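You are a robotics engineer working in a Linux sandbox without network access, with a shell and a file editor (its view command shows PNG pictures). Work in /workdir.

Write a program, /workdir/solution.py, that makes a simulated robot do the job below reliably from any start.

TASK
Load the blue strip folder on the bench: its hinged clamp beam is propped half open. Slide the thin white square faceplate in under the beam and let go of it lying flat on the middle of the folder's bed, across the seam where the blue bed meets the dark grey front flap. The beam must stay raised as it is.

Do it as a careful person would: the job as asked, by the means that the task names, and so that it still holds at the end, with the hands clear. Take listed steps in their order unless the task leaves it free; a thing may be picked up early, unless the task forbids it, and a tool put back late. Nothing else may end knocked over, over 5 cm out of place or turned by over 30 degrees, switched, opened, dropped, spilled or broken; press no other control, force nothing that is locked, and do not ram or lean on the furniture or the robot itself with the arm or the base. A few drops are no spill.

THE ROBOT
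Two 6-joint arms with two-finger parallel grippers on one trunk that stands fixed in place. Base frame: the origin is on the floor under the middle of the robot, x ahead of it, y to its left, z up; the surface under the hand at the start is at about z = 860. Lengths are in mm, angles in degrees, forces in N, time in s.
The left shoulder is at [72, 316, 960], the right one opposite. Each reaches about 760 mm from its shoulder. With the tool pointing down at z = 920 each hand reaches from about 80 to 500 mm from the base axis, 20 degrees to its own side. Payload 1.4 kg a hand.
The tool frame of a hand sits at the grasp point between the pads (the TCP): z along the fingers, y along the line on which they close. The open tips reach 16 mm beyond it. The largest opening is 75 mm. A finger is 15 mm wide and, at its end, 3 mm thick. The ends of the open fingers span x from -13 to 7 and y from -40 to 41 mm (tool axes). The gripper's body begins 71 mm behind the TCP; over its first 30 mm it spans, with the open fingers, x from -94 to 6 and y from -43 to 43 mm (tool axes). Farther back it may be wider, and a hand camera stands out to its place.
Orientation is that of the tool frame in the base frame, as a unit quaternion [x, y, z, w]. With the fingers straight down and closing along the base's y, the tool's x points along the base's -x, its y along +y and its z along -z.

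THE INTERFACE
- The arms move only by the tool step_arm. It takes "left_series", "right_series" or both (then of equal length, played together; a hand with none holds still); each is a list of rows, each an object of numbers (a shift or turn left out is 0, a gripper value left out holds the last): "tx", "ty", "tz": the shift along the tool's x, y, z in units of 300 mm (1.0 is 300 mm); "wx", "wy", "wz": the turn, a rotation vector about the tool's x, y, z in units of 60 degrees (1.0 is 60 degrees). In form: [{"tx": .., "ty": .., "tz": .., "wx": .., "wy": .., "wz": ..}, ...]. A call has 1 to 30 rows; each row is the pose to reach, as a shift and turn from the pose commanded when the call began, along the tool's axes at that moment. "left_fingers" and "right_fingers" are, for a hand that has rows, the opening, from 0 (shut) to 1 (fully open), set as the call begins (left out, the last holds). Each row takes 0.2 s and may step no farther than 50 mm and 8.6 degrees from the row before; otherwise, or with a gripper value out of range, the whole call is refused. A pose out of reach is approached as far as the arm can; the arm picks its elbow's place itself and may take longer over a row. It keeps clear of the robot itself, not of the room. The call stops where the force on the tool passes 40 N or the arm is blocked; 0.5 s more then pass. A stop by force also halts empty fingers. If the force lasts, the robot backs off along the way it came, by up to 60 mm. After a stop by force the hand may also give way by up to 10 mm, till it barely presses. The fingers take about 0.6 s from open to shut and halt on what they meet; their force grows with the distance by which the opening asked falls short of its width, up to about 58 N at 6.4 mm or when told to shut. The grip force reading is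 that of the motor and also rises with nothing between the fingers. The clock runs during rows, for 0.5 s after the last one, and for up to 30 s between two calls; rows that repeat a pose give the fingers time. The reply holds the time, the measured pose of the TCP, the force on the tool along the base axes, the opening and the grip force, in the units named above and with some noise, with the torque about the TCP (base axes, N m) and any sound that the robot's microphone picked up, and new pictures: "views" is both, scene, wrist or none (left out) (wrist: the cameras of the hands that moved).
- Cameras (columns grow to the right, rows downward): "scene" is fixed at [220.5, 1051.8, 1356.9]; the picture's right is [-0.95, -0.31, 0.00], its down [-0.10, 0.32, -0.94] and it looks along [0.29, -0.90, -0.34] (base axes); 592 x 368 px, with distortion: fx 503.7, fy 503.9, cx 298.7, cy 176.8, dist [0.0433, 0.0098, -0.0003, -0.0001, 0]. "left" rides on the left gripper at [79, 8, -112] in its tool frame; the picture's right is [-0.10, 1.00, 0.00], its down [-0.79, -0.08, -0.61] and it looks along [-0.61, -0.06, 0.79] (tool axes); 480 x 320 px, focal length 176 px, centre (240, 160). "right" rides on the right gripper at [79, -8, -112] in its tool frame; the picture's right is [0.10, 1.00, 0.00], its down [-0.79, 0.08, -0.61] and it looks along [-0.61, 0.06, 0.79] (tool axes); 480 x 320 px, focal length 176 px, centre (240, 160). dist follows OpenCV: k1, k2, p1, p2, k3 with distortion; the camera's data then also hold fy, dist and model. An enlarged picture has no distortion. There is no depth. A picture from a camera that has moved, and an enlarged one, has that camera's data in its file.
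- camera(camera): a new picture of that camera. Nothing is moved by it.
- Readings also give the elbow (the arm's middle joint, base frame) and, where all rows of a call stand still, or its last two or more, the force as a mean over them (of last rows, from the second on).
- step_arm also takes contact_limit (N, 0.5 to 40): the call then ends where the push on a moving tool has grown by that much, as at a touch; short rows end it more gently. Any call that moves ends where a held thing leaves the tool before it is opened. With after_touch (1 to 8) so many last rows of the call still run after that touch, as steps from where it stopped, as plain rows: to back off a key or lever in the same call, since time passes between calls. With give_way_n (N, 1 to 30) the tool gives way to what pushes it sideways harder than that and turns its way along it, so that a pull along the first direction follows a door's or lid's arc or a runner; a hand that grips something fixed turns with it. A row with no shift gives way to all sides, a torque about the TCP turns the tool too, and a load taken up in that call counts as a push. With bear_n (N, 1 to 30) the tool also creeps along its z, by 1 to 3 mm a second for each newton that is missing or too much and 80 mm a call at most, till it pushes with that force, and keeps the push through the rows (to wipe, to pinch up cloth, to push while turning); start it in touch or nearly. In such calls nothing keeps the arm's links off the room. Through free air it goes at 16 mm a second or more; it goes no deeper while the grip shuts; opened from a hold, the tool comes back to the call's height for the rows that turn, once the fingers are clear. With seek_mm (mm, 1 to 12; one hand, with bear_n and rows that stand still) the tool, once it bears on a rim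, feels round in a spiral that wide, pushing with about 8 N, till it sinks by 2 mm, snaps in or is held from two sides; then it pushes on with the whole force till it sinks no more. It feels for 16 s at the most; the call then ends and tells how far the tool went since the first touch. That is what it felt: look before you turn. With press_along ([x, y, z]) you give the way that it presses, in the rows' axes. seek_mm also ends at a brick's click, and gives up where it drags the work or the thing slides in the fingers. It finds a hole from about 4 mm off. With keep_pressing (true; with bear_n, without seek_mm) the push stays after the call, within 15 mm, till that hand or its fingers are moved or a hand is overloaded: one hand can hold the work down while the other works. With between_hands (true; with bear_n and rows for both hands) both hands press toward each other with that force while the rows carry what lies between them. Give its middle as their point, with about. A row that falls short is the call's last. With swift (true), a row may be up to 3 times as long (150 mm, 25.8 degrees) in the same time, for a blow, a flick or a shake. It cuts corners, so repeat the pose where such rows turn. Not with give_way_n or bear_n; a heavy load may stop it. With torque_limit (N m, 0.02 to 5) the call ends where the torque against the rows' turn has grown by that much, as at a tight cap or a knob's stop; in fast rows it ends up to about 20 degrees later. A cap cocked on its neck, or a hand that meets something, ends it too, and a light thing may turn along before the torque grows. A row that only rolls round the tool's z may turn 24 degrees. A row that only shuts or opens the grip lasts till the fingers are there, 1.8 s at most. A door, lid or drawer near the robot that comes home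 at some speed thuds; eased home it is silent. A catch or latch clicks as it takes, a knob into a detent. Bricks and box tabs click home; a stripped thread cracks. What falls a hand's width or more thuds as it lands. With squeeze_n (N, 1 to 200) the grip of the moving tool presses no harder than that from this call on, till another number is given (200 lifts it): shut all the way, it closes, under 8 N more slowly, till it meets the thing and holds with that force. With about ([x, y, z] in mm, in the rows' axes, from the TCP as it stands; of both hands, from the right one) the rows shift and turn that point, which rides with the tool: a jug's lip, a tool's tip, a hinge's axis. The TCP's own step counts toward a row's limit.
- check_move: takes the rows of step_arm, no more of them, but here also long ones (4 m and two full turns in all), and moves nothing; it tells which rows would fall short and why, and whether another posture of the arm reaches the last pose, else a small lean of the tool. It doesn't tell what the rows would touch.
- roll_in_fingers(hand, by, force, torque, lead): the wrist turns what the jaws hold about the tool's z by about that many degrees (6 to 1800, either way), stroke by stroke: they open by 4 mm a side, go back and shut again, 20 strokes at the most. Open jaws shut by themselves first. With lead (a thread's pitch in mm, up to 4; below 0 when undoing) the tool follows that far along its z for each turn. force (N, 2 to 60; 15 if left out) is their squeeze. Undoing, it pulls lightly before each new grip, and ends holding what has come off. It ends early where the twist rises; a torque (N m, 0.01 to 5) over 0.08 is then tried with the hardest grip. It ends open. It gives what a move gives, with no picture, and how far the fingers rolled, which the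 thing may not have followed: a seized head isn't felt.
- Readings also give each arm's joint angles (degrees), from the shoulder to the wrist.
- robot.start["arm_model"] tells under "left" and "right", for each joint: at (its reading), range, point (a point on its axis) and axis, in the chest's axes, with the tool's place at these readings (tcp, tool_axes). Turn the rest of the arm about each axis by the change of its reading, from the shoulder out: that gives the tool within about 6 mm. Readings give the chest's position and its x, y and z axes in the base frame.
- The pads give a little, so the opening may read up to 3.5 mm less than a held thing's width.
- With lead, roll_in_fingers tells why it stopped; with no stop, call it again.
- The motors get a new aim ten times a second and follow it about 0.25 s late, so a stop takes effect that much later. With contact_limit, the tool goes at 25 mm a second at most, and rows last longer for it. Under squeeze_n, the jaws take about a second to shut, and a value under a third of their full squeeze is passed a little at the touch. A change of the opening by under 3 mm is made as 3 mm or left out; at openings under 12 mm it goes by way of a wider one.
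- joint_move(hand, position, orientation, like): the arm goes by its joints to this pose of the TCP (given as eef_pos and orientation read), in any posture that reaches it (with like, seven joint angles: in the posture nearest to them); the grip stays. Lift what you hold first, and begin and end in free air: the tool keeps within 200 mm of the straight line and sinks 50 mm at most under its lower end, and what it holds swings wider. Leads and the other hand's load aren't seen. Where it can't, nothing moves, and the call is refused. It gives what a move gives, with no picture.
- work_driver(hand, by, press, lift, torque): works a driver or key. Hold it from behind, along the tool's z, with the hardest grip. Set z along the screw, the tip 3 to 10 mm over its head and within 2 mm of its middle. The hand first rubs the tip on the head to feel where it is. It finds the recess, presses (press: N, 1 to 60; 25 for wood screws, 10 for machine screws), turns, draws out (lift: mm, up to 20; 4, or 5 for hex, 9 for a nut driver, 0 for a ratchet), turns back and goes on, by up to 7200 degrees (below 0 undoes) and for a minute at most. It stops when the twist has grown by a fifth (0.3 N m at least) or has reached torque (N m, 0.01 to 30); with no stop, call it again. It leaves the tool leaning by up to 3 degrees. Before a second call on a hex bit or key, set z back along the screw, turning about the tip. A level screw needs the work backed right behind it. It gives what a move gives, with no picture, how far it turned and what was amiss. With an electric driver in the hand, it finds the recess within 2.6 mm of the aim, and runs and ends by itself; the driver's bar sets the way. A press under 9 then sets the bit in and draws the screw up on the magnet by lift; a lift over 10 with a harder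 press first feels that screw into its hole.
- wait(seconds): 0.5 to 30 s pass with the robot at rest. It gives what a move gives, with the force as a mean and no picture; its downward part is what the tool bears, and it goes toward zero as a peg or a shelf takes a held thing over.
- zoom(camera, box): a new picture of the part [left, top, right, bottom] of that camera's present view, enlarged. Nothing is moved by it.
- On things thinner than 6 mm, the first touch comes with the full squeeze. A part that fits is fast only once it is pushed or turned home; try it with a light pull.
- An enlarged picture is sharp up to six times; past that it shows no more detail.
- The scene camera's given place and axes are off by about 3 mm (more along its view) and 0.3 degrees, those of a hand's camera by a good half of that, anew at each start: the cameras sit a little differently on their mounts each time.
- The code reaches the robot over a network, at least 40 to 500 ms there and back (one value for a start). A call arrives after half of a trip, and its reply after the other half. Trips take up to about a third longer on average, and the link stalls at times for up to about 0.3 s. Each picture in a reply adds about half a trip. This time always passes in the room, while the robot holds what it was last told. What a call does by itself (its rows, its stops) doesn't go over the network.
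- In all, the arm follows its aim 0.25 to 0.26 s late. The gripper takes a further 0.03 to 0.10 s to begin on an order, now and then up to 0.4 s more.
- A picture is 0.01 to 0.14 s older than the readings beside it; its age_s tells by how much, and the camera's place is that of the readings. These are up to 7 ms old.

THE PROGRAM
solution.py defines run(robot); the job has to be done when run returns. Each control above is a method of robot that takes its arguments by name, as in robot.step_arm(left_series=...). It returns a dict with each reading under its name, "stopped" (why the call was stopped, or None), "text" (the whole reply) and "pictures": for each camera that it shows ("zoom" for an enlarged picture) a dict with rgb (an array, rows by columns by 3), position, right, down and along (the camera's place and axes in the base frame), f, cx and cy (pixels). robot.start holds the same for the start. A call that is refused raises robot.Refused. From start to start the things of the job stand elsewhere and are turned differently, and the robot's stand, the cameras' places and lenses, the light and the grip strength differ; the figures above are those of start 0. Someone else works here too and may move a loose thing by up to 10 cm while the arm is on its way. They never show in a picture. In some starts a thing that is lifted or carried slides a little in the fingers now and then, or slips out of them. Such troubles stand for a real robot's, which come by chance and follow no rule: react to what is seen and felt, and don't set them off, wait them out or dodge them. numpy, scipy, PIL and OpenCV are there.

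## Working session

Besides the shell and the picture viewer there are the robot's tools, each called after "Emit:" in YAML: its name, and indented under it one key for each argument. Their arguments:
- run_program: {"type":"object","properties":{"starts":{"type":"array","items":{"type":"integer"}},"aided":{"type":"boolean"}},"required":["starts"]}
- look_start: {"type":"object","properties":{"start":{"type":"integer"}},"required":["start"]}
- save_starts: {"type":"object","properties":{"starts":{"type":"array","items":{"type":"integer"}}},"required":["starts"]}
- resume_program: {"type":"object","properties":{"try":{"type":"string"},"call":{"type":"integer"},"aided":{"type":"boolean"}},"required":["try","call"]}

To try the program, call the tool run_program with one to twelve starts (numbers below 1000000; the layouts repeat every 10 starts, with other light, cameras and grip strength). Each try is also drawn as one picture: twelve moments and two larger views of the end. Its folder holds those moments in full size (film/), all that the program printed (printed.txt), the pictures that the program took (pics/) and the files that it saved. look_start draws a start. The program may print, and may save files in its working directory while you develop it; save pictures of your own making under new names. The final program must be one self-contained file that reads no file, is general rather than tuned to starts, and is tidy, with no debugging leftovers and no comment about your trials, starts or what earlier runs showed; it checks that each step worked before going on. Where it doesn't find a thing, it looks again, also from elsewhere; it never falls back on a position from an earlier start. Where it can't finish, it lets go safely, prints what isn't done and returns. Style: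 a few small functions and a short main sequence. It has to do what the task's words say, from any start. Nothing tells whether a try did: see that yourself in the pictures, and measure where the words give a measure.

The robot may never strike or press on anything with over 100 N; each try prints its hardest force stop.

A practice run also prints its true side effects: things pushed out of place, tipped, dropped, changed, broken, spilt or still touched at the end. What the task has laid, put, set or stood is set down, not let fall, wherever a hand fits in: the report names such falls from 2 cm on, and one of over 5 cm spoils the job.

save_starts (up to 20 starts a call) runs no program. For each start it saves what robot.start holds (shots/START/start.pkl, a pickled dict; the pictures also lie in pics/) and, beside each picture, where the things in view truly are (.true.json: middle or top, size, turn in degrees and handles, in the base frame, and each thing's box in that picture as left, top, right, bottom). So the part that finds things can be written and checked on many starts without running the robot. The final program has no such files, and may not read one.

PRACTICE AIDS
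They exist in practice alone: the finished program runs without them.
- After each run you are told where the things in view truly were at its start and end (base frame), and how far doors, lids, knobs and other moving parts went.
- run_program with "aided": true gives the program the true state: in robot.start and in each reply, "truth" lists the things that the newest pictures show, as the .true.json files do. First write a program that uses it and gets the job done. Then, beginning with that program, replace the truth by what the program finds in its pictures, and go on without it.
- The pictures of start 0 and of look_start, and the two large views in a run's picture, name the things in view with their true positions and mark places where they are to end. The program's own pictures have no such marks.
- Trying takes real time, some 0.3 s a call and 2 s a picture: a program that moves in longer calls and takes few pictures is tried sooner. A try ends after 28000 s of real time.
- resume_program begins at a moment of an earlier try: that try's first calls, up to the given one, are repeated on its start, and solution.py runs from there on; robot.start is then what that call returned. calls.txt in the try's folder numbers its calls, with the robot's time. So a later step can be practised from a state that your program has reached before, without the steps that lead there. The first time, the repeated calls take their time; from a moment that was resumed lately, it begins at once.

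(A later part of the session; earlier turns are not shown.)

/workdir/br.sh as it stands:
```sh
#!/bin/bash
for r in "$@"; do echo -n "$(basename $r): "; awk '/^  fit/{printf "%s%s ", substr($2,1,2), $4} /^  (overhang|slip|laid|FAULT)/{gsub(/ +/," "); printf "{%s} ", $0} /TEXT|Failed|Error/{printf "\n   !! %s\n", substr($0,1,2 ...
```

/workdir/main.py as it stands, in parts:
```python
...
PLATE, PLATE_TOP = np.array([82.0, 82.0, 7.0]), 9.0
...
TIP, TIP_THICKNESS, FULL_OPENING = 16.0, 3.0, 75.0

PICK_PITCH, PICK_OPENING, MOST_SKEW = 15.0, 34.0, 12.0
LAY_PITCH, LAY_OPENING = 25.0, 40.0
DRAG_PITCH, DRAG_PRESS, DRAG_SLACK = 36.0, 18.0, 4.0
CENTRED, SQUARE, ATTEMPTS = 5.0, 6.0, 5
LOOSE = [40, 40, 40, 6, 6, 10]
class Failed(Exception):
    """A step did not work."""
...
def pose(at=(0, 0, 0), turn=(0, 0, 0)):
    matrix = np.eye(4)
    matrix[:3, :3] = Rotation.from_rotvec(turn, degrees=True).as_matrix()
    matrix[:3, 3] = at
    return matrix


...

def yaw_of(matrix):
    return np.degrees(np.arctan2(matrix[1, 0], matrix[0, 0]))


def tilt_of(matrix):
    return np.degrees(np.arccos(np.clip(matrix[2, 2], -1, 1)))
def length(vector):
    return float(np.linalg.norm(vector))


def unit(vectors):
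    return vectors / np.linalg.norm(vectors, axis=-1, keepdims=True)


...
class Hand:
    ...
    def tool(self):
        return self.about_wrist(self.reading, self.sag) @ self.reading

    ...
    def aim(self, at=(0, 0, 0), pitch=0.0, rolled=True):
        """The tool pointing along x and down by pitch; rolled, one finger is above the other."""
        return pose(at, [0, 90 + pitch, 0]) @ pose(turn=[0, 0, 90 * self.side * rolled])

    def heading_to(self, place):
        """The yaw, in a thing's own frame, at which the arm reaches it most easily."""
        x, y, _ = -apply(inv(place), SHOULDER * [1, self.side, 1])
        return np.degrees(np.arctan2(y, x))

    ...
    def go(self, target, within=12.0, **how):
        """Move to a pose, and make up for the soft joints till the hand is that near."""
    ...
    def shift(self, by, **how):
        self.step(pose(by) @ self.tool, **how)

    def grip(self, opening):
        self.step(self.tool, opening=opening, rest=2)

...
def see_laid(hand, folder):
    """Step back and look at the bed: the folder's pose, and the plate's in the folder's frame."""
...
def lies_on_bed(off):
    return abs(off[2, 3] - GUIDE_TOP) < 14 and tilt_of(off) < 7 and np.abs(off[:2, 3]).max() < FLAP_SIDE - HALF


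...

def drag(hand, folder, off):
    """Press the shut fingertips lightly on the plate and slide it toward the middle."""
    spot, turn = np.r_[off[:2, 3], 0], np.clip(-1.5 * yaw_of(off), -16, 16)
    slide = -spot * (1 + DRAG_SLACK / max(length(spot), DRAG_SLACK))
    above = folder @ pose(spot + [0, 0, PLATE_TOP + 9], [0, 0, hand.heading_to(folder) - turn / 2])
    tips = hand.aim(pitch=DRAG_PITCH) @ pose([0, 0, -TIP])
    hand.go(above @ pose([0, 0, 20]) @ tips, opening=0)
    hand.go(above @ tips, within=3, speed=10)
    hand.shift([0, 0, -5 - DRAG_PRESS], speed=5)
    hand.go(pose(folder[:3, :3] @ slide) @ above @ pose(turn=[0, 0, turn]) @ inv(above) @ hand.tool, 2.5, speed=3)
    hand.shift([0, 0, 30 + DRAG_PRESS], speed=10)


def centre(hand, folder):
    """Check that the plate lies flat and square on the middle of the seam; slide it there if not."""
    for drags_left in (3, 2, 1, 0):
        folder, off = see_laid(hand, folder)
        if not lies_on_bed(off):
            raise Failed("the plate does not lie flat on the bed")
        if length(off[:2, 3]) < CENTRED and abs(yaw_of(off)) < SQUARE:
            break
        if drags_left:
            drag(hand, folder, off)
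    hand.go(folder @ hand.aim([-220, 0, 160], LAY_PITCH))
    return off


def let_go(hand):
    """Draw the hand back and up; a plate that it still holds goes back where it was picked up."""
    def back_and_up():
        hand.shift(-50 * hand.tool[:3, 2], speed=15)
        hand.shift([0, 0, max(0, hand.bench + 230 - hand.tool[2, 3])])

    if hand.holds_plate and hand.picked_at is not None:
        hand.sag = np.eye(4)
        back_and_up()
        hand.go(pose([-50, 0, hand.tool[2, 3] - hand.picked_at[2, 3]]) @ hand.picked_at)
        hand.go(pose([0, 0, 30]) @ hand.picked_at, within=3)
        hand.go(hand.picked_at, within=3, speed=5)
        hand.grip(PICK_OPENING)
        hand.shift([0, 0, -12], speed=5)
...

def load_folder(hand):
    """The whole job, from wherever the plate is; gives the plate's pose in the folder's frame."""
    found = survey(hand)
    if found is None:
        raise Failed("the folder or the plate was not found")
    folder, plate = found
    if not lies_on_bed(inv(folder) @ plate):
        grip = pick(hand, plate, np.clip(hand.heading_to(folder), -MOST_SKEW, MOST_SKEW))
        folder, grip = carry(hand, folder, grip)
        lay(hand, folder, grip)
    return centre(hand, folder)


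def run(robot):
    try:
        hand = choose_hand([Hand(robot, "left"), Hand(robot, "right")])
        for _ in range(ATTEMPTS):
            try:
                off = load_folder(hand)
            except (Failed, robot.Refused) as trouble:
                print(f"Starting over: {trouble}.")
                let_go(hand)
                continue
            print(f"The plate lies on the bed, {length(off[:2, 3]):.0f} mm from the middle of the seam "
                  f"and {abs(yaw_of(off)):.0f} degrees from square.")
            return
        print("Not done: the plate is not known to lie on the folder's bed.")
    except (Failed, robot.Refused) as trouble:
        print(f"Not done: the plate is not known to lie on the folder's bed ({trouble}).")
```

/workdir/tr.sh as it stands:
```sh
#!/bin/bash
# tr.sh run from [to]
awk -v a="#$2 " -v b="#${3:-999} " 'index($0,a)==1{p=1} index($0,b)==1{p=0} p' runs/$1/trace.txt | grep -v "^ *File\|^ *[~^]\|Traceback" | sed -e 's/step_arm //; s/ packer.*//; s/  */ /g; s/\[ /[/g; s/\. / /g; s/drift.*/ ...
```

```bash
cd /workdir && W=200 ./tr.sh 010_start22 1 | awk 'NR>55' | head -150
```

```text
#38 t 45.7 p [553.3, 323.5, 922.7] w 33.9 f [-3.6, 1.2, 2.2] q [-4 27 0 140 -66 72 -93.] | miss [1.4 -4.7 0.6] [0.5 -0.1 -0.4]
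#39 t 46.6 p [552.8, 324.8, 918.8] w 33.9 f [-2.6, -0.8, 1.2] q [-4 28 0 140 -66 72 -93.] | miss [0.1 -0.8 0.5] [0 -0.2 -0.3]
#40 t 47.8 p [575.5, 324.4, 919.0] w 33.9 f [-4.7, 0.6, 2.6] q [-4 30 0 135 -64 72 -92.] | miss [-0.7 -1.1 -0.4] [0.3 -0 0 ]
#41 t 49.0 p [574.6, 324.2, 917.4] w 33.9 f [0.2, -0.2, -3.5] q [-4 29 0 134 -61 72 -92.] | miss [-1 12.2 -3 ] [-1 0.1 0.5]
#42 t 49.8 p [574.8, 323.6, 932.5] w 33.9 f [1.7, 1.0, -3.6] q [-4 27 0 134 -60 72 -92.] | miss [0.4 -2.4 0.4] [-0.1 -0 0.1]
#43 t 51.2 p [574.9, 323.7, 931.9] w 8.1 f [0.1, 0.4, 0.5] q [-4 27 0 134 -60 72 -92.] | miss [-0.1 0.6 -0.2] [-0.2 0 0 ]
#44 t 52.6 p [572.9, 322.3, 976.6] w 8.1 f [0.2, 0.8, -4.9] q [-4 17 0 132 -47 72 -92.] | miss [1.6 5.6 0.3] [-0.9 0.2 0.3]
#45 t 54.3 p [516.3, 325.8, 1097.2] w 8.1 f [0.8, 0.5, -4.4] q [2 -8 0 121 -1 90 -91.] | miss [-0.5 2 0.3] [0.3 -0.1 -0.4]
#46 t 56.9 p [472.2, 36.2, 1139.0] w 8.1 f [-4.4, 5.1, -4.9] q [50 12 0 88 18 133 -70.] | miss [-0.7 -8.3 6.1] [1.2 0.6 -0.3]
#47 camera TRUE [516.0, 43.0, 1116.0] 100.0 22 rel [-154 13 136.]
 fit folder_edges share 0.96 of 9 guesses [655.5 12.9 966.2] rot [-2.3 3.1 -1.9] 
#48 t 59.8 p [584.1, 21.7, 1059.9] w 7.8 f [-8.4, 6.9, -3.3] q [40 35 0 70 14 125 -70.] | miss [0.9 -2.9 1.3] [0.4 -0.8 0.3]
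#49 camera TRUE [625.0, 29.0, 1032.0] 102.0 26 rel [-45 -1 52.]
 fit folder_edges share 0.98 of 1 guesses [671.5 26.5 989.8] rot [0.2 -0.5 -2 ] 
#50 t 61.5 p [544.2, 20.3, 1073.1] w 7.8 f [5.8, -5.1, 1.2] q [44 28 0 78 16 127 -68.] | miss [2.4 4.3 -8.3] [-0.6 0.4 -0.3]
#51 t 62.4 p [542.2, 22.5, 1081.4] w 7.8 f [-1.9, 1.1, -3.6] q [44 28 0 75 20 127 -68.] | miss [-2.2 9.3 -2.3] [-1.1 -0.4 -0.5]
#52 t 65.2 p [524.0, 325.9, 1082.1] w 7.8 f [1.3, -0.9, -1.5] q [-4 -7 0 132 -23 72 -91.] | miss [-1.9 -0.5 1.5] [0.5 -0.1 1.5]
#53 t 66.8 p [571.8, 324.4, 963.9] w 7.8 f [-4.1, -0.2, 2.2] q [-4 20 0 134 -52 72 -92.] | miss [0.1 -1.3 3.5] [0 -0 0.5]
#54 t 67.7 p [576.4, 323.8, 963.0] w 7.8 f [-4.0, -0.8, -1.9] q [-4 21 0 133 -52 72 -93.] | miss [-0.5 -1.4 -1.2] [0.2 0.1 -0.6]
#55 t 69.7 p [578.1, 324.1, 939.0] w 7.8 f [-1.2, -0.5, 2.7] q [-4 26 0 134 -59 72 -93.] | miss [-1.1 -7.6 -1.6] [0.5 0.1 -0.7]
#56 t 70.5 p [576.1, 323.7, 931.1] w 7.8 f [2.8, 1.0, 0.2] q [-4 28 0 134 -60 73 -92.] | miss [-0.3 0.5 -1.3] [0.1 -0.1 0.2]
#57 t 72.0 p [576.0, 323.4, 931.0] w 33.9 f [1.8, 0.7, 1.1] q [-4 27 0 134 -60 73 -92.] | miss [0.3 0.1 0 ] [0 -0 -0.]
#58 t 73.2 p [576.4, 323.4, 922.6] w 33.9 f [-0.2, 1.0, 3.6] q [-4 30 0 134 -63 72 -92.] | miss [-0 -3.6 0.3] [0.6 -0.1 -0.2]
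#59 t 74.6 p [528.7, 334.9, 923.6] w 33.9 f [3.0, -1.0, -2.8] q [-6 23 0 146 -66 70 -92.] | miss [0.3 8.2 -1.8] [-1 -0.1 0.5]
#60 t 76.5 p [525.0, 333.4, 1089.0] w 33.9 f [-2.6, 0.3, -3.7] q [-6 -7 0 130 -20 70 -92.] | miss [2.3 2.5 2.8] [0.2 0 -0.1]
#61 t 80.8 p [379.4, 281.7, 1135.6] w 0.0 f [-5.2, -0.4, -6.3] q [4 -4 0 76 72 93 3.] | miss [2.3 -1.8 4.2] [0.5 1 -0.8]
#62 camera TRUE [626.0, 320.0, 899.0] 90.0 0 rel [-44 290 -81.]
 fit folder_edges share 0.99 of 9 guesses [667.2 17.2 999.7] rot [-1.3 -1.2 -2.7] 
#63 camera TRUE [626.0, 320.0, 899.0] 90.0 0 rel [-44 290 -81.]
 fit plate_edges share 1.00 of 7 guesses [622.5 316.6 907.2] rot [0.2 -2.4 -2.1] 
#64 t 86.7 p [514.7, 320.0, 1000.8] w 33.9 f [0.3, -0.7, 2.5] q [-4 -2 0 137 -24 73 -90.] | miss [2.2 -3.2 2 ] [0.1 -0.2 0.9]
#65 zoom TRUE [626.0, 320.0, 899.0] 90.0 0 rel [-44 290 -81.]
 fit plate_edges share 0.91 of 4 guesses [620.4 320.5 910.2] rot [2.2 -2.1 -2.4] 
 fit
 overhang 14.5
#66 t 88.5 p [537.6, 320.4, 956.8] w 33.9 f [-1.1, -1.2, 3.0] q [-3 16 0 143 -57 72 -92.] | miss [0.4 -0.9 -2.8] [0.2 0 -0 ]
#67 zoom TRUE [626.0, 320.0, 899.0] 90.0 0 rel [-44 290 -81.]
 fit plate_edges share 1.00 of 1 guesses [612.9 316.7 899.3] rot [0.3 -0.1 -2.2] 
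#68 t 89.9 p [543.6, 323.1, 914.6] w 33.9 f [-1.3, 0.3, 4.0] q [-4 27 0 142 -66 72 -92.] | miss [1.2 5.1 3 ] [-0.4 0.3 0.2]
#69 t 90.7 p [548.6, 324.2, 918.5] w 33.9 f [-0.4, -1.4, -1.9] q [-4 27 0 141 -66 72 -93.] | miss [-0.9 0 -0.5] [0.1 0.2 -0.2]
#70 zoom TRUE [626.0, 320.0, 899.0] 90.0 0 rel [-44 290 -81.]
 fit plate_edges share 0.66 of 1 guesses [610.1 318.9 899 ] rot [0.1 -0.5 -2.6] 
 FAULT twist [3.8 -1.3 0 ] rot [0 0 -12.5]
#71 t 92.2 p [554.9, 315.4, 922.1] w 33.9 f [-2.4, 1.7, 3.4] q [4 28 0 139 -67 92 -88.] | miss [-0.8 -3.5 0.9] [0.5 -0.1 -0.1]
#72 t 93.0 p [554.6, 315.3, 915.0] w 33.9 f [-1.0, 0.0, -2.0] q [4 29 0 139 -67 92 -88.] | miss [-1 3.5 -0.3] [-0.4 0 -0 ]
#73 t 93.9 p [554.4, 314.7, 913.9] w 33.9 f [-2.8, 1.2, -0.5] q [4 29 0 139 -66 92 -88.] | miss [-0.4 4.6 -0.4] [-0.7 0 -0.2]
#74 t 94.7 p [555.7, 313.8, 918.5] w 33.9 f [0.2, -0.1, 1.7] q [4 29 0 139 -67 92 -88.] | miss [0.6 -0.1 -0.7] [0.3 -0.2 -0.2]
#75 t 95.7 p [569.9, 315.5, 927.4] w 33.9 f [-6.0, 0.8, 4.3] q [4 29 0 135 -65 92 -88.] | miss [2 -8.3 2.1] [1.2 -0.3 0.2]
#76 t 96.6 p [569.9, 317.2, 915.5] w 33.9 f [-4.9, -0.4, 3.8] q [3 31 0 135 -65 91 -88.] | miss [-0.3 3.1 -0.3] [-0.3 -0 0.1]
#77 t 97.4 p [569.7, 317.2, 914.9] w 33.9 f [-2.2, -0.5, -0.2] q [3 31 0 135 -64 91 -88.] | miss [-0.3 3.8 -0.2] [-0.5 -0.1 0.2]
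#78 t 98.3 p [570.1, 317.5, 915.1] w 33.9 f [-1.4, -0.1, 2.6] q [3 31 0 135 -64 91 -88.] | miss [-0.6 3.5 -0.5] [-0.6 0.2 0 ]
#79 t 99.3 p [571.0, 317.2, 928.1] w 33.9 f [-1.4, -0.8, -3.1] q [3 28 0 135 -62 91 -88.] | miss [-0.3 2.3 -1.3] [-0.1 0.3 0 ]
#80 t 100.8 p [571.3, 317.4, 928.4] w 0.0 f [-0.8, 0.5, -2.0] q [3 28 0 135 -62 91 -88.] | miss [-0.2 -0.4 -0.2] [0 -0 0.]
#81 t 102.2 p [570.6, 317.1, 979.5] w 0.0 f [0.9, 0.2, -2.1] q [3 18 0 133 -50 91 -88.] | miss [0.4 -0.9 0.9] [0.2 0.1 -0.1]
#82 t 103.6 p [526.3, 318.5, 995.2] w 0.0 f [4.6, 0.5, -2.2] q [3 7 0 142 -50 91 -88.] | miss [1 -4.4 -3.4] [0.6 0.1 -0 ]
#83 t 105.0 p [523.1, 319.2, 1100.3] w 0.0 f [-0.1, -1.0, -2.7] q [3 -8 0 129 -20 91 -88.] | miss [-0.7 4.1 2.4] [-0.5 -0 0 ]
#84 t 108.9 p [392.3, 281.3, 1141.2] w 0.0 f [-4.9, -1.5, -7.5] q [5 -4 0 76 69 94 3.] | miss [3.3 1.7 3.4] [0.6 0.8 -0.1]
#85 camera TRUE [630.0, 320.0, 899.0] 90.0 0 rel [-40 290 -81.]
 fit folder_edges share 0.97 of 9 guesses [646.7 13 982.8] rot [-2.1 1.9 -2.5] 
#86 camera TRUE [630.0, 320.0, 899.0] 90.0 0 rel [-40 290 -81.]
 fit plate_edges share 1.00 of 6 guesses [627.1 317 906.9] rot [0.1 -2.3 -2.6] 
#87 t 114.1 p [520.0, 322.9, 1000.7] w 33.9 f [1.0, -1.6, 3.8] q [-4 -0 0 136 -24 71 -91.] | miss [0.7 -2.9 1.7] [0.3 0 0.4]
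#88 zoom TRUE [630.0, 320.0, 899.0] 90.0 0 rel [-40 290 -81.]
 fit plate_edges share 0.91 of 4 guesses [624.8 321.2 909.5] rot [2.1 -2 -2.8] 
 fit
 overhang 10.6
#89 t 116.1 p [477.9, 334.8, 1017.3] w 33.9 f [4.4, -0.5, 0.8] q [-8 -12 0 142 -18 68 -92.] | miss [-0.3 0.9 -3.2] [0.1 -0 0.1]
#90 t 117.3 p [476.2, 335.3, 1087.5] w 33.9 f [-0.7, -0.8, -3.5] q [-8 -18 0 128 2 68 -92.] | miss [-0.9 8.3 -1.5] [-0.9 -0 0.4]
#91 t 121.5 p [382.8, 276.0, 1137.6] w 0.0 f [-4.7, -1.4, -5.0] q [5 -5 0 77 71 92 4.] | miss [1.2 -0.3 4.8] [0.3 0.9 -1 ]
#92 camera TRUE [630.0, 320.0, 899.0] 90.0 0 rel [-40 290 -81.]
 fit folder_edges share 0.98 of 9 guesses [659.7 24.7 986.5] rot [-0 -0.1 -2.5] 
#93 camera TRUE [630.0, 320.0, 899.0] 90.0 0 rel [-40 290 -81.]
 fit plate_edges share 1.00 of 8 guesses [627.2 316.7 906.5] rot [-0.2 -2.5 -3.1] 
#94 t 127.2 p [520.4, 323.5, 1000.2] w 33.9 f [0.3, -0.2, 3.1] q [-4 -0 0 136 -24 71 -91.] | miss [1.1 -2.9 1.3] [0 -0.4 1.1]
#95 zoom TRUE [630.0, 320.0, 899.0] 90.0 0 rel [-40 290 -81.]
 fit plate_edges share 0.91 of 4 guesses [624.5 321.4 909.1] rot [2.1 -1.9 -2.8] 
 fit
 overhang 10.8
#96 t 129.4 p [478.6, 335.8, 1016.8] w 33.9 f [5.7, -0.5, 0.5] q [-8 -12 0 142 -18 68 -92.] | miss [-0.6 0.9 -3.4] [0.1 -0.2 0.1]
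#97 t 130.7 p [477.4, 336.8, 1088.9] w 33.9 f [-0.9, -1.0, -3.6] q [-8 -17 0 128 2 67 -92.] | miss [-1.4 7.2 -1.4] [-0.8 0.2 -0.2]
```

```bash
cd /workdir && ls runs/010_start22 runs/010_start22/film; cat runs/010_start22/printed.txt
```

```text
runs/010_start22:
calls.txt
film
film.png
log.pkl
pics
printed.txt
solution.py
trace.txt

runs/010_start22/film:
00_0s.png
01_11s.png
02_22s.png
03_35s.png
04_46s.png
05_57s.png
06_73s.png
07_87s.png
08_97s.png
09_110s.png
10_123s.png
11_131s.png
Starting over: the plate is not in the fingers.
Starting over: FAULT abort.
Starting over: the plate is not in the fingers.
Starting over: there is no room for a finger under the plate.
Starting over: there is no room for a finger under the plate.
Not done: the plate is not known to lie on the folder's bed.
```

```bash
cd /workdir && ./br.sh runs/007* runs/008* runs/009* | sed 's/fo[01]\.[0-9]* //g; s/pl[01]\.[0-9]* //g'
```

```text
007_start10: 
008_start15: pa0.94 { overhang 20.3} w8 { slip [ 2.8 -5.4 0. ] rot [ 0. -0. -1.1]} { laid [-2.5 2.3 7.2] rot [-1. -2.5 -0.9]} 
008_start16: pa0.81 { overhang 20.4} w7.9 { slip [ 3.7 -4.6 0. ] rot [-0. -0. -0.8]} { laid [-2.5 2.1 3.2] rot [-0.5 -2. -1.5]} 
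008_start18: pa0.82 { overhang 20.0} w7.9 { slip [ 2.1 -6.3 0. ] rot [ 0. -0. -1.3]} { laid [-3.2 0.5 3.6] rot [-0.5 -2.2 -0.3]} 
008_start19: pa0.92 { overhang 20.7} w8 { slip [ 3.8 -5.9 0. ] rot [ 0. -0. -1.4]} { laid [-2.6 2.2 3.4] rot [-0.4 -2.1 -0.8]} 
009_start1020: pa0.91 { overhang 20.0} w7.9 { slip [ 3.7 -5.6 0. ] rot [ 0. -0. -0.7]} { laid [-2.5 -0.1 3.6] rot [-0.4 -2.1 -0.5]} 
009_start10910: pa0.91 { overhang 21.0} w8 { slip [ 5. -4.7 0. ] rot [ 0. -0. -1.]} { laid [-3.2 1.3 3.1] rot [-0.4 -1.9 0.3]} 
009_start2131: pa0.79 { overhang 20.2} w8.1 { slip [ 2.4 -4.7 0. ] rot [ 0. -0. -0.8]} { laid [-1.7 3.5 3.3] rot [-0.4 -2.2 -2.2]} 
009_start3242: pa0.87 { overhang 19.9} w7.8 { slip [ 0. -3.9 0. ] rot [-0. -0. -0.9]} { laid [ 0.3 -0.8 3.4] rot [-0.4 -2.2 -3.1]} 
009_start4354: pa0.97 { overhang 20.8} w8 { slip [ 1.6 -3.4 0. ] rot [ 0. -0. -0.5]} { laid [-2.3 2.5 8. ] rot [-1. -2.4 -0.4]} 
009_start5465: pa0.94 { overhang 20.5} w8.2 { slip [ 2.4 -5.4 0. ] rot [ 0. -0. -1.3]} { laid [-0.9 4.2 3.4] rot [-0.4 -2.1 -0.8]} 
009_start6576: pa0.93 { overhang 20.6} w8 { slip [ 2.4 -5.2 0. ] rot [ 0. -0. -1.2]} { laid [0.8 1.4 3.5] rot [-0.5 -2.1 -0.5]} 
009_start7687: pa0.85 { overhang 20.5} w7.9 { slip [ 2. -3.4 0. ] rot [-0. -0. -0.3]} { laid [-1.2 1.8 3.5] rot [-0.4 -2.1 -1. ]} 
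009_start8798: pa0.89 { overhang 20.1} w7.8 { slip [ 3.3 -5.7 0. ] rot [ 0. -0. -1.2]} { laid [-1.5 0.7 3.5] rot [-0.4 -2.1 -0.2]} 
009_start9809: pa0.91 { overhang 20.6} w8 { slip [ 2.5 -3.1 0. ] rot [ 0. -0. -1.1]} { laid [-3.1 0.6 3.6] rot [-0.4 -2.1 -0.1]} 
```

View /workdir/runs/010_start20/film.png

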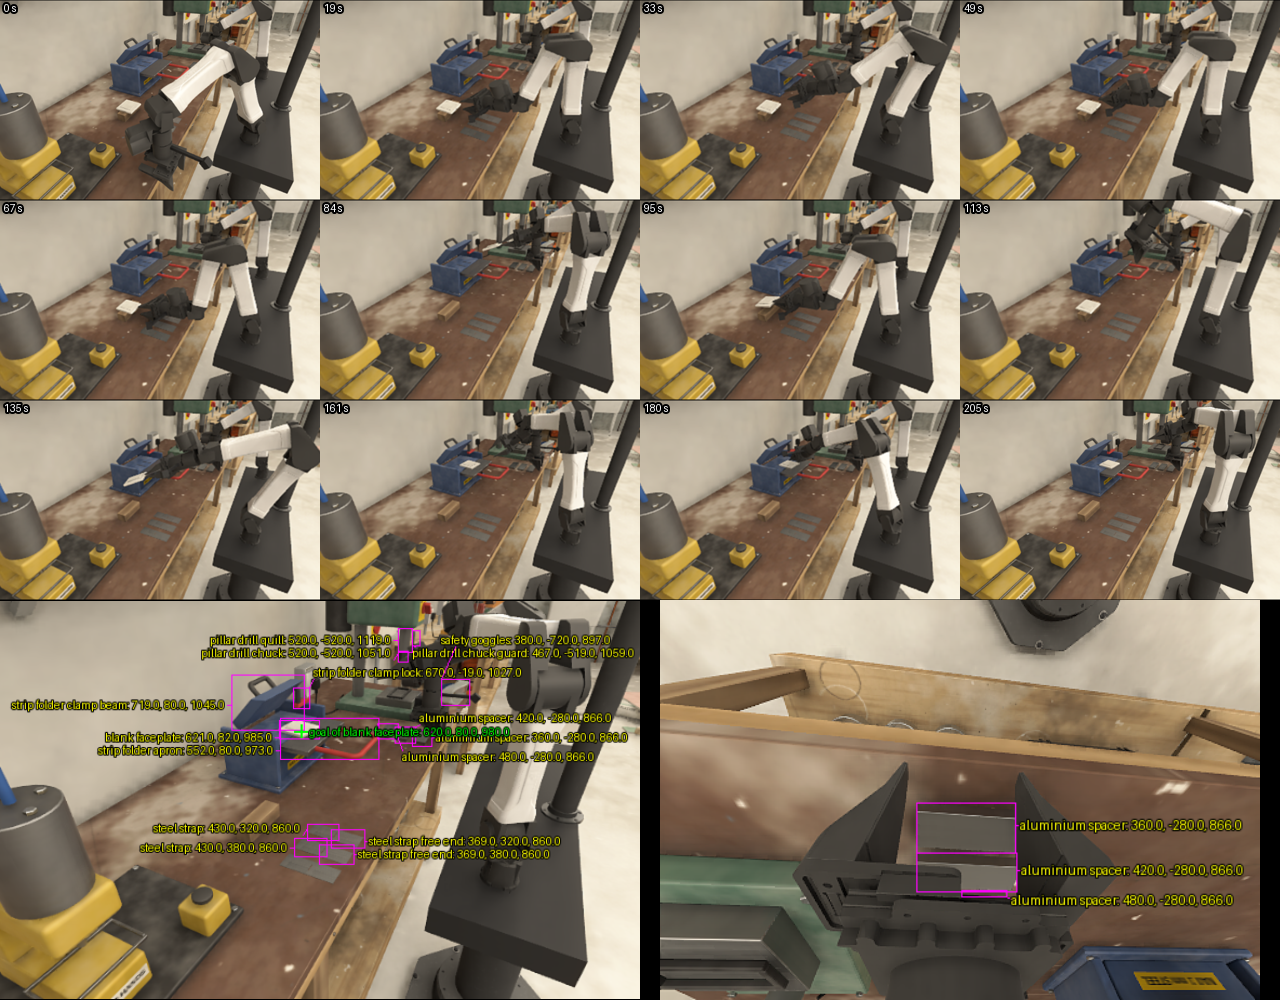

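```bash
cd /workdir && cp main.py main_v3.py && python - <<'E'
s=open('main.py').read()
old=s[s.index("def drag(hand, folder, off):"):s.index("def load_folder(hand):")]
new='''def drag(hand, folder, off):
    """Press the shut fingertips lightly on the plate and slide it to the middle."""
    spot = np.r_[off[:2, 3], 0]
    above = folder @ pose(spot + [0, 0, PLATE_TOP + 9], [0, 0, hand.heading_to(folder)])
    tips = hand.aim(pitch=DRAG_PITCH) @ pose([0, 0, -TIP])
    hand.go(above @ pose([0, 0, 20]) @ tips, opening=0)
    hand.go(above @ tips, within=3, speed=10)
    hand.shift([0, 0, -5 - DRAG_PRESS], speed=5)
    slide = -spot - DRAG_SLACK * unit(spot)
    hand.go(pose(folder[:3, :3] @ slide) @ hand.tool, within=2.5, speed=3)
    hand.shift([0, 0, 30 + DRAG_PRESS], speed=10)


def centre(hand, folder):
    """Check that the plate lies flat on the middle of the seam; slide it there if it is off."""
    for drags_left in (3, 2, 1, 0):
        folder, off = see_laid(hand, folder)
        if not lies_on_bed(off):
            raise Failed("the plate does not lie flat on the bed")
        if length(off[:2, 3]) < CENTRED or not drags_left:
            break
        drag(hand, folder, off)
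    if length(off[:2, 3]) > 2 * CENTRED:
        raise Failed("the plate lies off the middle of the bed")
    hand.go(folder @ hand.aim([-220, 0, 160], LAY_PITCH))
    return off


def let_go(hand):
    """Draw the hand back and up; a plate that it still holds goes back onto its packer."""
    def back_and_up():
        hand.shift(-50 * hand.tool[:3, 2], speed=15)
        hand.shift([0, 0, max(0, hand.bench + 230 - hand.tool[2, 3])])

    if hand.holds_plate and hand.picked_at is not None:
        hand.sag, spot = np.eye(4), hand.picked_at @ pose([0, 0, -PUT_BACK_NEARER])
        back_and_up()
        hand.go(pose([-50, 0, hand.tool[2, 3] - spot[2, 3]]) @ spot)
        hand.go(pose([0, 0, 30]) @ spot, within=3)
        hand.go(spot, within=3, speed=5)
        hand.grip(PICK_OPENING)
        hand.shift([0, 0, -12], speed=5)
    back_and_up()


'''
s=s.replace(old,new)
s=s.replace("PICK_PITCH, PICK_OPENING, MOST_SKEW = 15.0, 34.0, 12.0","PICK_PITCH, PICK_OPENING, MOST_SKEW, PUT_BACK_NEARER = 15.0, 34.0, 12.0, 5.0")
s=s.replace("CENTRED, SQUARE, ATTEMPTS = 5.0, 6.0, 5","CENTRED, ATTEMPTS = 5.0, 5")
s=s.replace('''            print(f"The plate lies on the bed, {length(off[:2, 3]):.0f} mm from the middle of the seam "
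                  f"and {abs(yaw_of(off)):.0f} degrees from square.")
''','''            print(f"The plate lies on the bed, {length(off[:2, 3]):.0f} mm from the middle of the seam.")
''')
s=s.replace('''def yaw_of(matrix):
    return np.degrees(np.arctan2(matrix[1, 0], matrix[0, 0]))


''','')
open('main.py','w').write(s)
E
grep -n "yaw_of\|SQUARE" main.py dev.py exp.py; python -m pyflakes main.py; cat main.py dev.py exp.py > solution.py; python -c "import solution"; wc -l main.py
```

```text
604 main.py
python3.13: No module named pyflakes
```

Emit:
run_program:
  starts: [22,24,29]
  aided: true

```text
start 22: the program ran to its end; ended at 134 s after 108 calls; force stops 0; side effects: none; picture: runs/011_start22/film.png
truly, at the start (base frame, mm): blank faceplate middle [620.0, 320.0, 899.0], turned 90.0 degrees; folder bed top [670.0, 30.0, 980.0], turned 90.0 degrees; steel strap free end middle [419.0, 270.0, 860.0], turned to 0.0 degrees (shut 0.0, open 110.0); steel strap free end middle [419.0, 330.0, 860.0], turned to 0.0 degrees (shut 0.0, open 110.0); steel strap middle [480.0, 270.0, 860.0], turned -90.0 degrees; steel strap middle [480.0, 330.0, 860.0], turned -90.0 degrees; steel strap free end middle [419.0, 390.0, 860.0], turned to 0.0 degrees (shut 0.0, open 110.0); aluminium spacer middle [410.0, -330.0, 866.0], turned -90.0 degrees; steel strap middle [480.0, 390.0, 860.0], turned -90.0 degrees; aluminium spacer middle [470.0, -330.0, 866.0], turned -90.0 degrees; rough packer middle [620.0, 320.0, 877.0], turned 180.0 degrees; air punch right button middle [540.0, 590.0, 930.0], slid to -0.0 (shut 0.0, open 5.0); strip folder apron middle [602.0, 30.0, 973.0], turned to -0.0 degrees (shut 0.0, open 100.0); pillar drill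 chuck guard middle [517.0, -569.0, 1059.0], turned to 0.0 degrees (shut 0.0, open 110.0); pillar drill chuck middle [570.0, -570.0, 1051.0], turned to 0.0 degrees (shut 0.0, open 360.0); pillar drill quill middle [570.0, -570.0, 1119.0], slid to -0.0 (shut 0.0, open 65.0)
truly, at the end (base frame, mm): blank faceplate middle [667.0, 32.0, 985.0], turned 85.0 degrees; folder bed top [670.0, 30.0, 980.0], turned 90.0 degrees; aluminium spacer middle [410.0, -330.0, 866.0], turned -90.0 degrees; aluminium spacer middle [470.0, -330.0, 866.0], turned -90.0 degrees; aluminium spacer middle [530.0, -330.0, 866.0], turned -90.0 degrees; strip folder apron middle [602.0, 30.0, 973.0], turned to -0.0 degrees (shut 0.0, open 100.0); strip folder clamp lock middle [720.0, -69.0, 1027.0], turned to 90.0 degrees (shut 0.0, open 90.0); strip folder clamp beam middle [769.0, 30.0, 1045.0], turned to 46.6 degrees (shut 0.0, open 105.0); steel strap middle [480.0, 270.0, 860.0], turned -90.0 degrees; steel strap free end middle [419.0, 270.0, 860.0], turned to 0.0 degrees (shut 0.0, open 110.0); pillar drill chuck guard middle [517.0, -569.0, 1059.0], turned to 0.0 degrees (shut 0.0, open 110.0); steel strap middle [480.0, 330.0, 860.0], turned -90.0 degrees; steel strap free end middle [419.0, 330.0, 860.0], turned to 0.0 degrees (shut 0.0, open 110.0); pillar drill chuck middle [570.0, -570.0, 1051.0], turned to 0.0 degrees (shut 0.0, open 360.0); rough packer middle [620.0, 320.0, 877.0], turned -180.0 degrees; pillar drill quill middle [570.0, -570.0, 1119.0], slid to -0.0 (shut 0.0, open 65.0)
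truly, parts that move: steel strap free end turns from 0 (shut) to 110 (open) degrees: 0 at the start, 0 to 0 on the way, 0 at the end; steel strap free end turns from 0 (shut) to 110 (open) degrees: 0 at the start, 0 to 0 on the way, 0 at the end; steel strap free end turns from 0 (shut) to 110 (open) degrees: 0 at the start, 0 to 0 on the way, 0 at the end; air punch right button slides from 0 (shut) to 5 (open) mm: -0 at the start, -0 to -0 on the way, -0 at the end; strip folder apron turns from 0 (shut) to 100 (open) degrees: -0 at the start, -0 to -0 on the way, -0 at the end; pillar drill chuck guard turns from 0 (shut) to 110 (open) degrees: 0 at the start, 0 to 0 on the way, 0 at the end; pillar drill chuck turns from 0 (shut) to 360 (open) degrees: 0 at the start, 0 to 0 on the way, 0 at the end; pillar drill quill slides from 0 (shut) to 65 (open) mm: -0 at the start, -0 to -0 on the way, -0 at the end
Starting over: the plate is not in the fingers.
Starting over: FAULT abort.
The plate lies on the bed, 5 mm from the middle of the seam.

start 24: the program ran to its end; ended at 191 s after 141 calls; force stops 0; side effects: none; picture: runs/011_start24/film.png
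truly, at the start (base frame, mm): blank faceplate middle [620.0, 320.0, 899.0], turned 90.0 degrees; folder bed top [670.0, 30.0, 980.0], turned 90.0 degrees; steel strap free end middle [419.0, 330.0, 860.0], turned to 0.0 degrees (shut 0.0, open 110.0); steel strap free end middle [419.0, 270.0, 860.0], turned to 0.0 degrees (shut 0.0, open 110.0); steel strap middle [480.0, 330.0, 860.0], turned -90.0 degrees; steel strap middle [480.0, 270.0, 860.0], turned -90.0 degrees; steel strap free end middle [419.0, 390.0, 860.0], turned to 0.0 degrees (shut 0.0, open 110.0); aluminium spacer middle [410.0, -330.0, 866.0], turned -90.0 degrees; steel strap middle [480.0, 390.0, 860.0], turned -90.0 degrees; aluminium spacer middle [470.0, -330.0, 866.0], turned -90.0 degrees; rough packer middle [620.0, 320.0, 877.0], turned 180.0 degrees; aluminium spacer middle [530.0, -330.0, 866.0], turned -90.0 degrees; strip folder apron middle [602.0, 30.0, 973.0], turned to -0.0 degrees (shut 0.0, open 100.0); pillar drill chuck guard middle [517.0, -569.0, 1059.0], turned to 0.0 degrees (shut 0.0, open 110.0); pillar drill chuck middle [570.0, -570.0, 1051.0], turned to 0.0 degrees (shut 0.0, open 360.0); pillar drill quill middle [570.0, -570.0, 1119.0], slid to -0.0 (shut 0.0, open 65.0)
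truly, at the end (base frame, mm): blank faceplate middle [675.0, 36.0, 985.0], turned 83.0 degrees; folder bed top [670.0, 30.0, 980.0], turned 90.0 degrees; aluminium spacer middle [410.0, -330.0, 866.0], turned -90.0 degrees; aluminium spacer middle [470.0, -330.0, 866.0], turned -90.0 degrees; strip folder apron middle [602.0, 30.0, 973.0], turned to -0.0 degrees (shut 0.0, open 100.0); aluminium spacer middle [530.0, -330.0, 866.0], turned -90.0 degrees; strip folder clamp lock middle [720.0, -69.0, 1027.0], turned to 90.0 degrees (shut 0.0, open 90.0); strip folder clamp beam middle [769.0, 30.0, 1045.0], turned to 46.6 degrees (shut 0.0, open 105.0); steel strap free end middle [419.0, 270.0, 860.0], turned to 0.0 degrees (shut 0.0, open 110.0); pillar drill chuck guard middle [517.0, -569.0, 1059.0], turned to 0.0 degrees (shut 0.0, open 110.0); pillar drill chuck middle [570.0, -570.0, 1051.0], turned to 0.0 degrees (shut 0.0, open 360.0); steel strap free end middle [419.0, 330.0, 860.0], turned to 0.0 degrees (shut 0.0, open 110.0); rough packer middle [620.0, 320.0, 877.0], turned 180.0 degrees; pillar drill quill middle [570.0, -570.0, 1119.0], slid to -0.0 (shut 0.0, open 65.0)
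truly, parts that move: steel strap free end turns from 0 (shut) to 110 (open) degrees: 0 at the start, 0 to 0 on the way, 0 at the end; steel strap free end turns from 0 (shut) to 110 (open) degrees: 0 at the start, 0 to 0 on the way, 0 at the end; steel strap free end turns from 0 (shut) to 110 (open) degrees: 0 at the start, 0 to 0 on the way, 0 at the end; strip folder apron turns from 0 (shut) to 100 (open) degrees: -0 at the start, -0 to -0 on the way, -0 at the end; pillar drill chuck guard turns from 0 (shut) to 110 (open) degrees: 0 at the start, 0 to 0 on the way, 0 at the end; pillar drill chuck turns from 0 (shut) to 360 (open) degrees: 0 at the start, 0 to 0 on the way, 0 at the end; pillar drill quill slides from 0 (shut) to 65 (open) mm: -0 at the start, -0 to -0 on the way, -0 at the end; air punch right button slides from 0 (shut) to 5 (open) mm: -0 at the start, -0 to -0 on the way, -0 at the end
Starting over: the plate is no longer where it was.
Starting over: the plate is not in the fingers.
Starting over: FAULT abort.
The plate lies on the bed, 7 mm from the middle of the seam.

start 29: the program ran to its end; ended at 140 s after 118 calls; force stops 0; side effects: none; picture: runs/011_start29/film.png
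truly, at the start (base frame, mm): blank faceplate middle [570.0, 370.0, 899.0], turned 90.0 degrees; folder bed top [620.0, 80.0, 980.0], turned 90.0 degrees; aluminium spacer middle [360.0, -280.0, 866.0], turned -90.0 degrees; aluminium spacer middle [420.0, -280.0, 866.0], turned -90.0 degrees; aluminium spacer middle [480.0, -280.0, 866.0], turned -90.0 degrees; steel strap free end middle [369.0, 440.0, 860.0], turned to 0.0 degrees (shut 0.0, open 110.0); steel strap middle [430.0, 440.0, 860.0], turned -90.0 degrees; steel strap free end middle [369.0, 380.0, 860.0], turned to 0.0 degrees (shut 0.0, open 110.0); air punch right button middle [490.0, 640.0, 930.0], slid to -0.0 (shut 0.0, open 5.0); steel strap middle [430.0, 380.0, 860.0], turned -90.0 degrees; steel strap free end middle [369.0, 320.0, 860.0], turned to 0.0 degrees (shut 0.0, open 110.0); pillar drill chuck guard middle [467.0, -519.0, 1059.0], turned to 0.0 degrees (shut 0.0, open 110.0); profile connector middle [370.0, 908.0, 871.0], turned -90.0 degrees; steel strap middle [430.0, 320.0, 860.0], turned -90.0 degrees; pillar drill chuck middle [520.0, -520.0, 1051.0], turned to 0.0 degrees (shut 0.0, open 360.0); pillar drill quill middle [520.0, -520.0, 1119.0], slid to -0.0 (shut 0.0, open 65.0)
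truly, at the end (base frame, mm): blank faceplate middle [620.0, 82.0, 985.0], turned 93.0 degrees; folder bed top [620.0, 80.0, 980.0], turned 90.0 degrees; aluminium spacer middle [360.0, -280.0, 866.0], turned -90.0 degrees; aluminium spacer middle [420.0, -280.0, 866.0], turned -90.0 degrees; aluminium spacer middle [480.0, -280.0, 866.0], turned -90.0 degrees; strip folder apron middle [552.0, 80.0, 973.0], turned to -0.0 degrees (shut 0.0, open 100.0); strip folder clamp lock middle [670.0, -19.0, 1027.0], turned to 90.0 degrees (shut 0.0, open 90.0); pillar drill chuck guard middle [467.0, -519.0, 1059.0], turned to 0.0 degrees (shut 0.0, open 110.0); strip folder clamp beam middle [719.0, 80.0, 1045.0], turned to 46.6 degrees (shut 0.0, open 105.0); pillar drill chuck middle [520.0, -520.0, 1051.0], turned to 0.0 degrees (shut 0.0, open 360.0); steel strap free end middle [369.0, 320.0, 860.0], turned to 0.0 degrees (shut 0.0, open 110.0); steel strap middle [430.0, 320.0, 860.0], turned -90.0 degrees; pillar drill quill middle [520.0, -520.0, 1119.0], slid to -0.0 (shut 0.0, open 65.0); safety goggles middle [380.0, -720.0, 897.0], turned -100.0 degrees; steel strap free end middle [369.0, 380.0, 860.0], turned to 0.0 degrees (shut 0.0, open 110.0); steel strap middle [430.0, 380.0, 860.0], turned -90.0 degrees
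truly, parts that move: steel strap free end turns from 0 (shut) to 110 (open) degrees: 0 at the start, 0 to 0 on the way, 0 at the end; steel strap free end turns from 0 (shut) to 110 (open) degrees: 0 at the start, 0 to 0 on the way, 0 at the end; air punch right button slides from 0 (shut) to 5 (open) mm: -0 at the start, -0 to -0 on the way, -0 at the end; steel strap free end turns from 0 (shut) to 110 (open) degrees: 0 at the start, 0 to 0 on the way, 0 at the end; pillar drill chuck guard turns from 0 (shut) to 110 (open) degrees: 0 at the start, 0 to 0 on the way, 0 at the end; pillar drill chuck turns from 0 (shut) to 360 (open) degrees: 0 at the start, 0 to 0 on the way, 0 at the end; pillar drill quill slides from 0 (shut) to 65 (open) mm: -0 at the start, -0 to -0 on the way, -0 at the end; strip folder apron turns from 0 (shut) to 100 (open) degrees: -0 at the start, -0 to -0 on the way, -0 at the end
Starting over: the plate is not in the fingers.
Starting over: FAULT abort.
The plate lies on the bed, 3 mm from the middle of the seam.
```

```bash
cd /workdir && ./br.sh runs/011* | sed 's/fo[01]\.[0-9]* //g; s/pl[01]\.[0-9]* //g'; n=$(grep -n "laid" runs/011_start24/trace.txt | head -1 | cut -d: -f1); tail -n +$((n-3)) runs/011_start24/trace.txt | sed -e 's/step_arm //; s/ packer.*//; s/  */ /g; s/\[ /[/g; s/drift.*//; s/ q \[[^]]*\]//' | cut -c1-170
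```

```text
011_start22: { FAULT moved [-83. 55.8 0. ]} pa0.78 { overhang 21.1} { FAULT miss} pa0.86 { overhang 20.2} w8.1 pa0.88 { overhang 20.0} { FAULT twist [ 3.8 -1.3 0. ] rot [ 0. 0. -12.5]} w7.8 { slip [ 7. -6.3 0. ] rot [ 0. -0. -13.1]} { FAULT offset [-8.9 6. 0. ] rot [ 0. 0. -5.]} { laid [-8.6 4.1 2.9] rot [-0.5 -2.2 -5.8]} { laid [-4.4 2. 3.2] rot [-0.5 -2.2 -4.8]} 
011_start24: { FAULT moved [-91.8 -39.6 0. ]} pa0.78 { overhang 20.6} { FAULT miss} pa0.75 { overhang 20.5} w8 pa0.68 { overhang 20.1} { FAULT twist [2.9 2.9 0. ] rot [0. 0. 4.6]} w8 { slip [ 6.4 -1.5 0. ] rot [ 0. -0. 3.5]} { FAULT offset [ 1.6 11.2 0. ] rot [ 0. 0. -5.9]} { laid [ 3.2 14.8 3.2] rot [-0.4 -2.6 -7.9]} { laid [ 3.4 11.1 3.3] rot [-0.5 -2.7 -7.7]} { laid [3.8 7.4 3.4] rot [-0.5 -2.6 -7.5]} { laid [3.6 6.4 3.5] rot [-0.5 -2.6 -7.5]} 
011_start29: { FAULT moved [-90.6 42.3 0. ]} pa0.96 { overhang 20.9} { FAULT miss} pa0.96 { overhang 20.5} w8.1 pa0.96 { overhang 21.8} { FAULT twist [2.8 6.8 0. ] rot [0. 0. 1.9]} w7.8 { slip [4.1 1.6 0. ] rot [ 0. -0. 0.5]} { FAULT offset [ 8.1 -13.8 0. ] rot [0. 0. 1.8]} { laid [ 5.3 -14.5 3. ] rot [-0.3 -2.1 1.1]} { laid [ 1.6 -6.1 3.4] rot [-0.4 -2. 2. ]} { laid [-1.8 2. 3.2] rot [-0.5 -1.9 2.6]} 
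 fit folder_edges share 0.97 of 1 guesses [678.4 40.1 984.6] rot [0.5 -0.2 1.5] 
#101 zoom TRUE [674.0, 45.0, 985.0] 82.0 1 rel [4. 15. 5.]
 fit plate_edges share 0.99 of 3 guesses [680.4 52.9 986.4] rot [-0.4 -2.6 -6.5] 
 laid [3.2 14.8 3.2] rot [-0.4 -2.6 -7.9]
#102 t 143.0 p [663.9, 58.5, 1029.1] w 0.0 f [-2.6, 0.9, -0.1] | miss [-0.4 -0.6 3.1] [-0.1 -0.7 0.5]
#103 t 144.3 p [667.2, 55.6, 1012.5] w 0.0 f [0.9, -0.8, 1.8] | miss [0.9 -5.8 1.7] [0.5 0.1 0. ]
#104 t 145.3 p [665.6, 56.5, 1002.0] w 0.0 f [-0.1, -0.4, -0.3] | miss [0.7 3.8 -3.1] [-0.2 0.3 -0.1]
#105 t 146.2 p [665.7, 57.3, 1002.5] w 0.0 f [8.1, -3.5, 0.6] | miss [-0.1 3.5 -2.6] [-0.3 0.2 -0.2]
#106 t 147.2 p [665.6, 57.8, 1002.3] w 0.0 f [-4.7, 2.5, -3.2] | miss [-0.4 3.8 -2.4] [-0.3 -0.3 -0.3]
#107 t 148.9 p [670.6, 55.0, 996.7] w 0.0 f [8.6, -4.1, 2.7] | miss [0.5 -17.7 5.1] [2.7 0.2 0. ]
#108 t 151.1 p [664.6, 41.0, 996.5] w 0.0 f [-8.1, 4.3, -2.7] | miss [-3.4 2.6 3.4] [-0.5 -0.4 -0.1]
#109 t 152.0 p [665.7, 37.5, 996.4] w 0.0 f [-5.7, 3.9, -0.8] | miss [-0.6 1.3 1.3] [-0.3 -0.2 -0.1]
#110 t 153.8 p [667.2, 37.4, 1039.5] w 0.0 f [-8.7, 5.6, -3.1] | miss [-0.5 3.2 -4. ] [-0.9 0. 0. ]
#111 t 155.5 p [541.6, 30.2, 1068.1] w 0.0 f [1.3, -1.0, -1.7] | miss [3.5 11.5 -10.9] [-1.8 0.1 -0.9]
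#112 t 156.5 p [540.0, 33.4, 1083.8] w 0.0 f [0.4, -0.6, -0.3] | miss [0.2 -0.2 -0.2] [0. -0. 0.1]
#113 camera TRUE [675.0, 41.0, 985.0] 82.0 1 rel [5. 11. 5.]
 fit folder_edges share 1.00 of 1 guesses [676.8 36.7 984. ] rot [-0.1 0.1 1.4] 
#114 zoom TRUE [675.0, 41.0, 985.0] 82.0 1 rel [5. 11. 5.]
 fit plate_edges share 0.95 of 3 guesses [680.2 48.1 987.7] rot [-0.5 -2.7 -6.3] 
 laid [3.4 11.1 3.3] rot [-0.5 -2.7 -7.7]
#115 t 159.2 p [662.9, 55.1, 1044.0] w 0.0 f [-0.6, 0.1, 1.0] | miss [-1.4 -11.5 12.1] [1.3 -0.5 0.8]
#116 t 160.2 p [665.5, 51.6, 1032.1] w 0.0 f [-11.6, 4.8, -3.3] | miss [0.6 -3.8 2.1] [0.6 0.1 -0.2]
#117 t 161.7 p [665.2, 52.4, 1004.1] w 0.0 f [-8.6, 4.1, -1.6] | miss [-0. 3.1 -2.1] [-0.4 0.1 -0.2]
#118 t 162.6 p [664.9, 51.0, 1004.6] w 0.0 f [-4.7, 2.1, -0.8] | miss [1.4 2.5 -2.1] [-0.3 0.1 -0.3]
#119 t 163.7 p [665.3, 52.6, 1005.2] w 0.0 f [-0.9, 0.6, -1.2] | miss [-0.2 2.2 -1.5] [-0.2 0.1 0.1]
#120 t 165.4 p [669.6, 49.6, 996.5] w 0.0 f [5.3, -2.4, 2.9] | miss [1.1 -14.7 3.9] [2.2 0. 0.1]
#121 t 167.4 p [664.7, 39.9, 996.2] w 0.0 f [-9.7, 6.1, -1.6] | miss [-4.6 1.8 2.1] [-0.3 -0.3 0. ]
#122 t 168.4 p [664.6, 35.8, 996.5] w 0.0 f [-5.2, 3.9, -0.3] | miss [-0.8 0.7 1. ] [-0.1 -0.1 -0. ]
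#123 t 170.1 p [663.6, 34.4, 1036.8] w 0.0 f [-8.5, 5.1, -3.0] | miss [1.6 6.5 -4.2] [-0.8 0.1 -0. ]
#124 t 171.8 p [542.4, 29.2, 1071.9] w 0.0 f [-4.5, 4.7, -4.0] | miss [3.5 8.2 -10.5] [-1.9 0. -1.2]
#125 t 172.8 p [539.9, 32.2, 1085.2] w 0.0 f [1.8, -1.2, -0.3] | miss [0.3 -0.9 -0.5] [-0.1 -0.3 0.2]
#126 camera TRUE [675.0, 37.0, 985.0] 83.0 1 rel [5. 7. 5.]
 fit folder_edges share 0.99 of 1 guesses [676.9 37.3 983.6] rot [0. 0. 1.5] 
#127 zoom TRUE [675.0, 37.0, 985.0] 83.0 1 rel [5. 7. 5.]
 fit plate_edges share 0.99 of 3 guesses [680.7 44.8 987.2] rot [-0.5 -2.6 -6. ] 
 laid [3.8 7.4 3.4] rot [-0.5 -2.6 -7.5]
#128 t 175.5 p [659.4, 49.8, 1039.0] w 0.0 f [-9.4, 4.1, -3.3] | miss [2.1 -6.3 11.8] [1.2 -0.1 0.4]
#129 t 176.4 p [667.7, 47.2, 1031.8] w 0.0 f [-11.4, 4.7, -4.2] | miss [0.9 -5.3 0.6] [0.5 0.3 -0. ]
#130 t 177.8 p [666.7, 49.0, 999.3] w 0.0 f [5.6, -3.0, 2.5] | miss [-0.4 5.8 -5.5] [-0.7 0.1 -0. ]
#131 t 178.7 p [666.3, 49.1, 999.1] w 0.0 f [2.4, -0.4, -1.8] | miss [-0.3 6.1 -5.3] [-0.9 0.1 -0.1]
#132 t 179.7 p [666.0, 49.0, 1009.3] w 0.0 f [7.7, -3.5, 1.6] | miss [-0. -1.9 1. ] [0.3 -0.2 0. ]
#133 t 181.4 p [668.6, 48.2, 997.2] w 0.0 f [6.6, -3.2, 1.2] | miss [-0.3 -10.5 4. ] [1.5 0. 0. ]
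#134 t 183.2 p [664.7, 41.1, 997.2] w 0.0 f [3.7, -1.7, 0.6] | miss [-4.2 0.2 0.3] [0.1 -0.4 -0.2]
#135 t 184.1 p [663.5, 38.9, 997.4] w 0.0 f [7.2, -2.9, 0.3] | miss [-1.7 0.2 0.6] [0.1 -0.2 0.1]
#136 t 185.9 p [660.5, 39.5, 1046.9] w 0.0 f [-7.0, 4.2, -2.5] | miss [0.7 0.4 3.3] [-0.1 0.2 -0.1]
#137 t 187.7 p [541.3, 27.6, 1072.2] w 0.0 f [0.8, 0.5, -2.4] | miss [5.3 8.2 -8.9] [-1.6 -0.2 -0.6]
#138 t 188.6 p [538.2, 32.7, 1086.9] w 0.0 f [4.5, -5.1, 2.7] | miss [0.1 -1.9 2.3] [0.2 0.3 0.4]
#139 camera TRUE [675.0, 36.0, 985.0] 83.0 1 rel [5. 6. 5.]
 fit folder_edges share 0.98 of 1 guesses [677.9 37.8 984.3] rot [-0. -0.1 1.4] 
#140 zoom TRUE [675.0, 36.0, 985.0] 83.0 1 rel [5. 6. 5.]
 fit plate_edges share 0.95 of 3 guesses [680.9 44.5 987.3] rot [-0.5 -2.6 -6.1] 
 laid [3.6 6.4 3.5] rot [-0.5 -2.6 -7.5]
#141 t 191.1 p [455.8, 30.6, 1139.4] w 0.0 f [3.9, -4.0, 2.3] | miss [1.1 -0.6 -0.2] [0. -0. -0.3]
```

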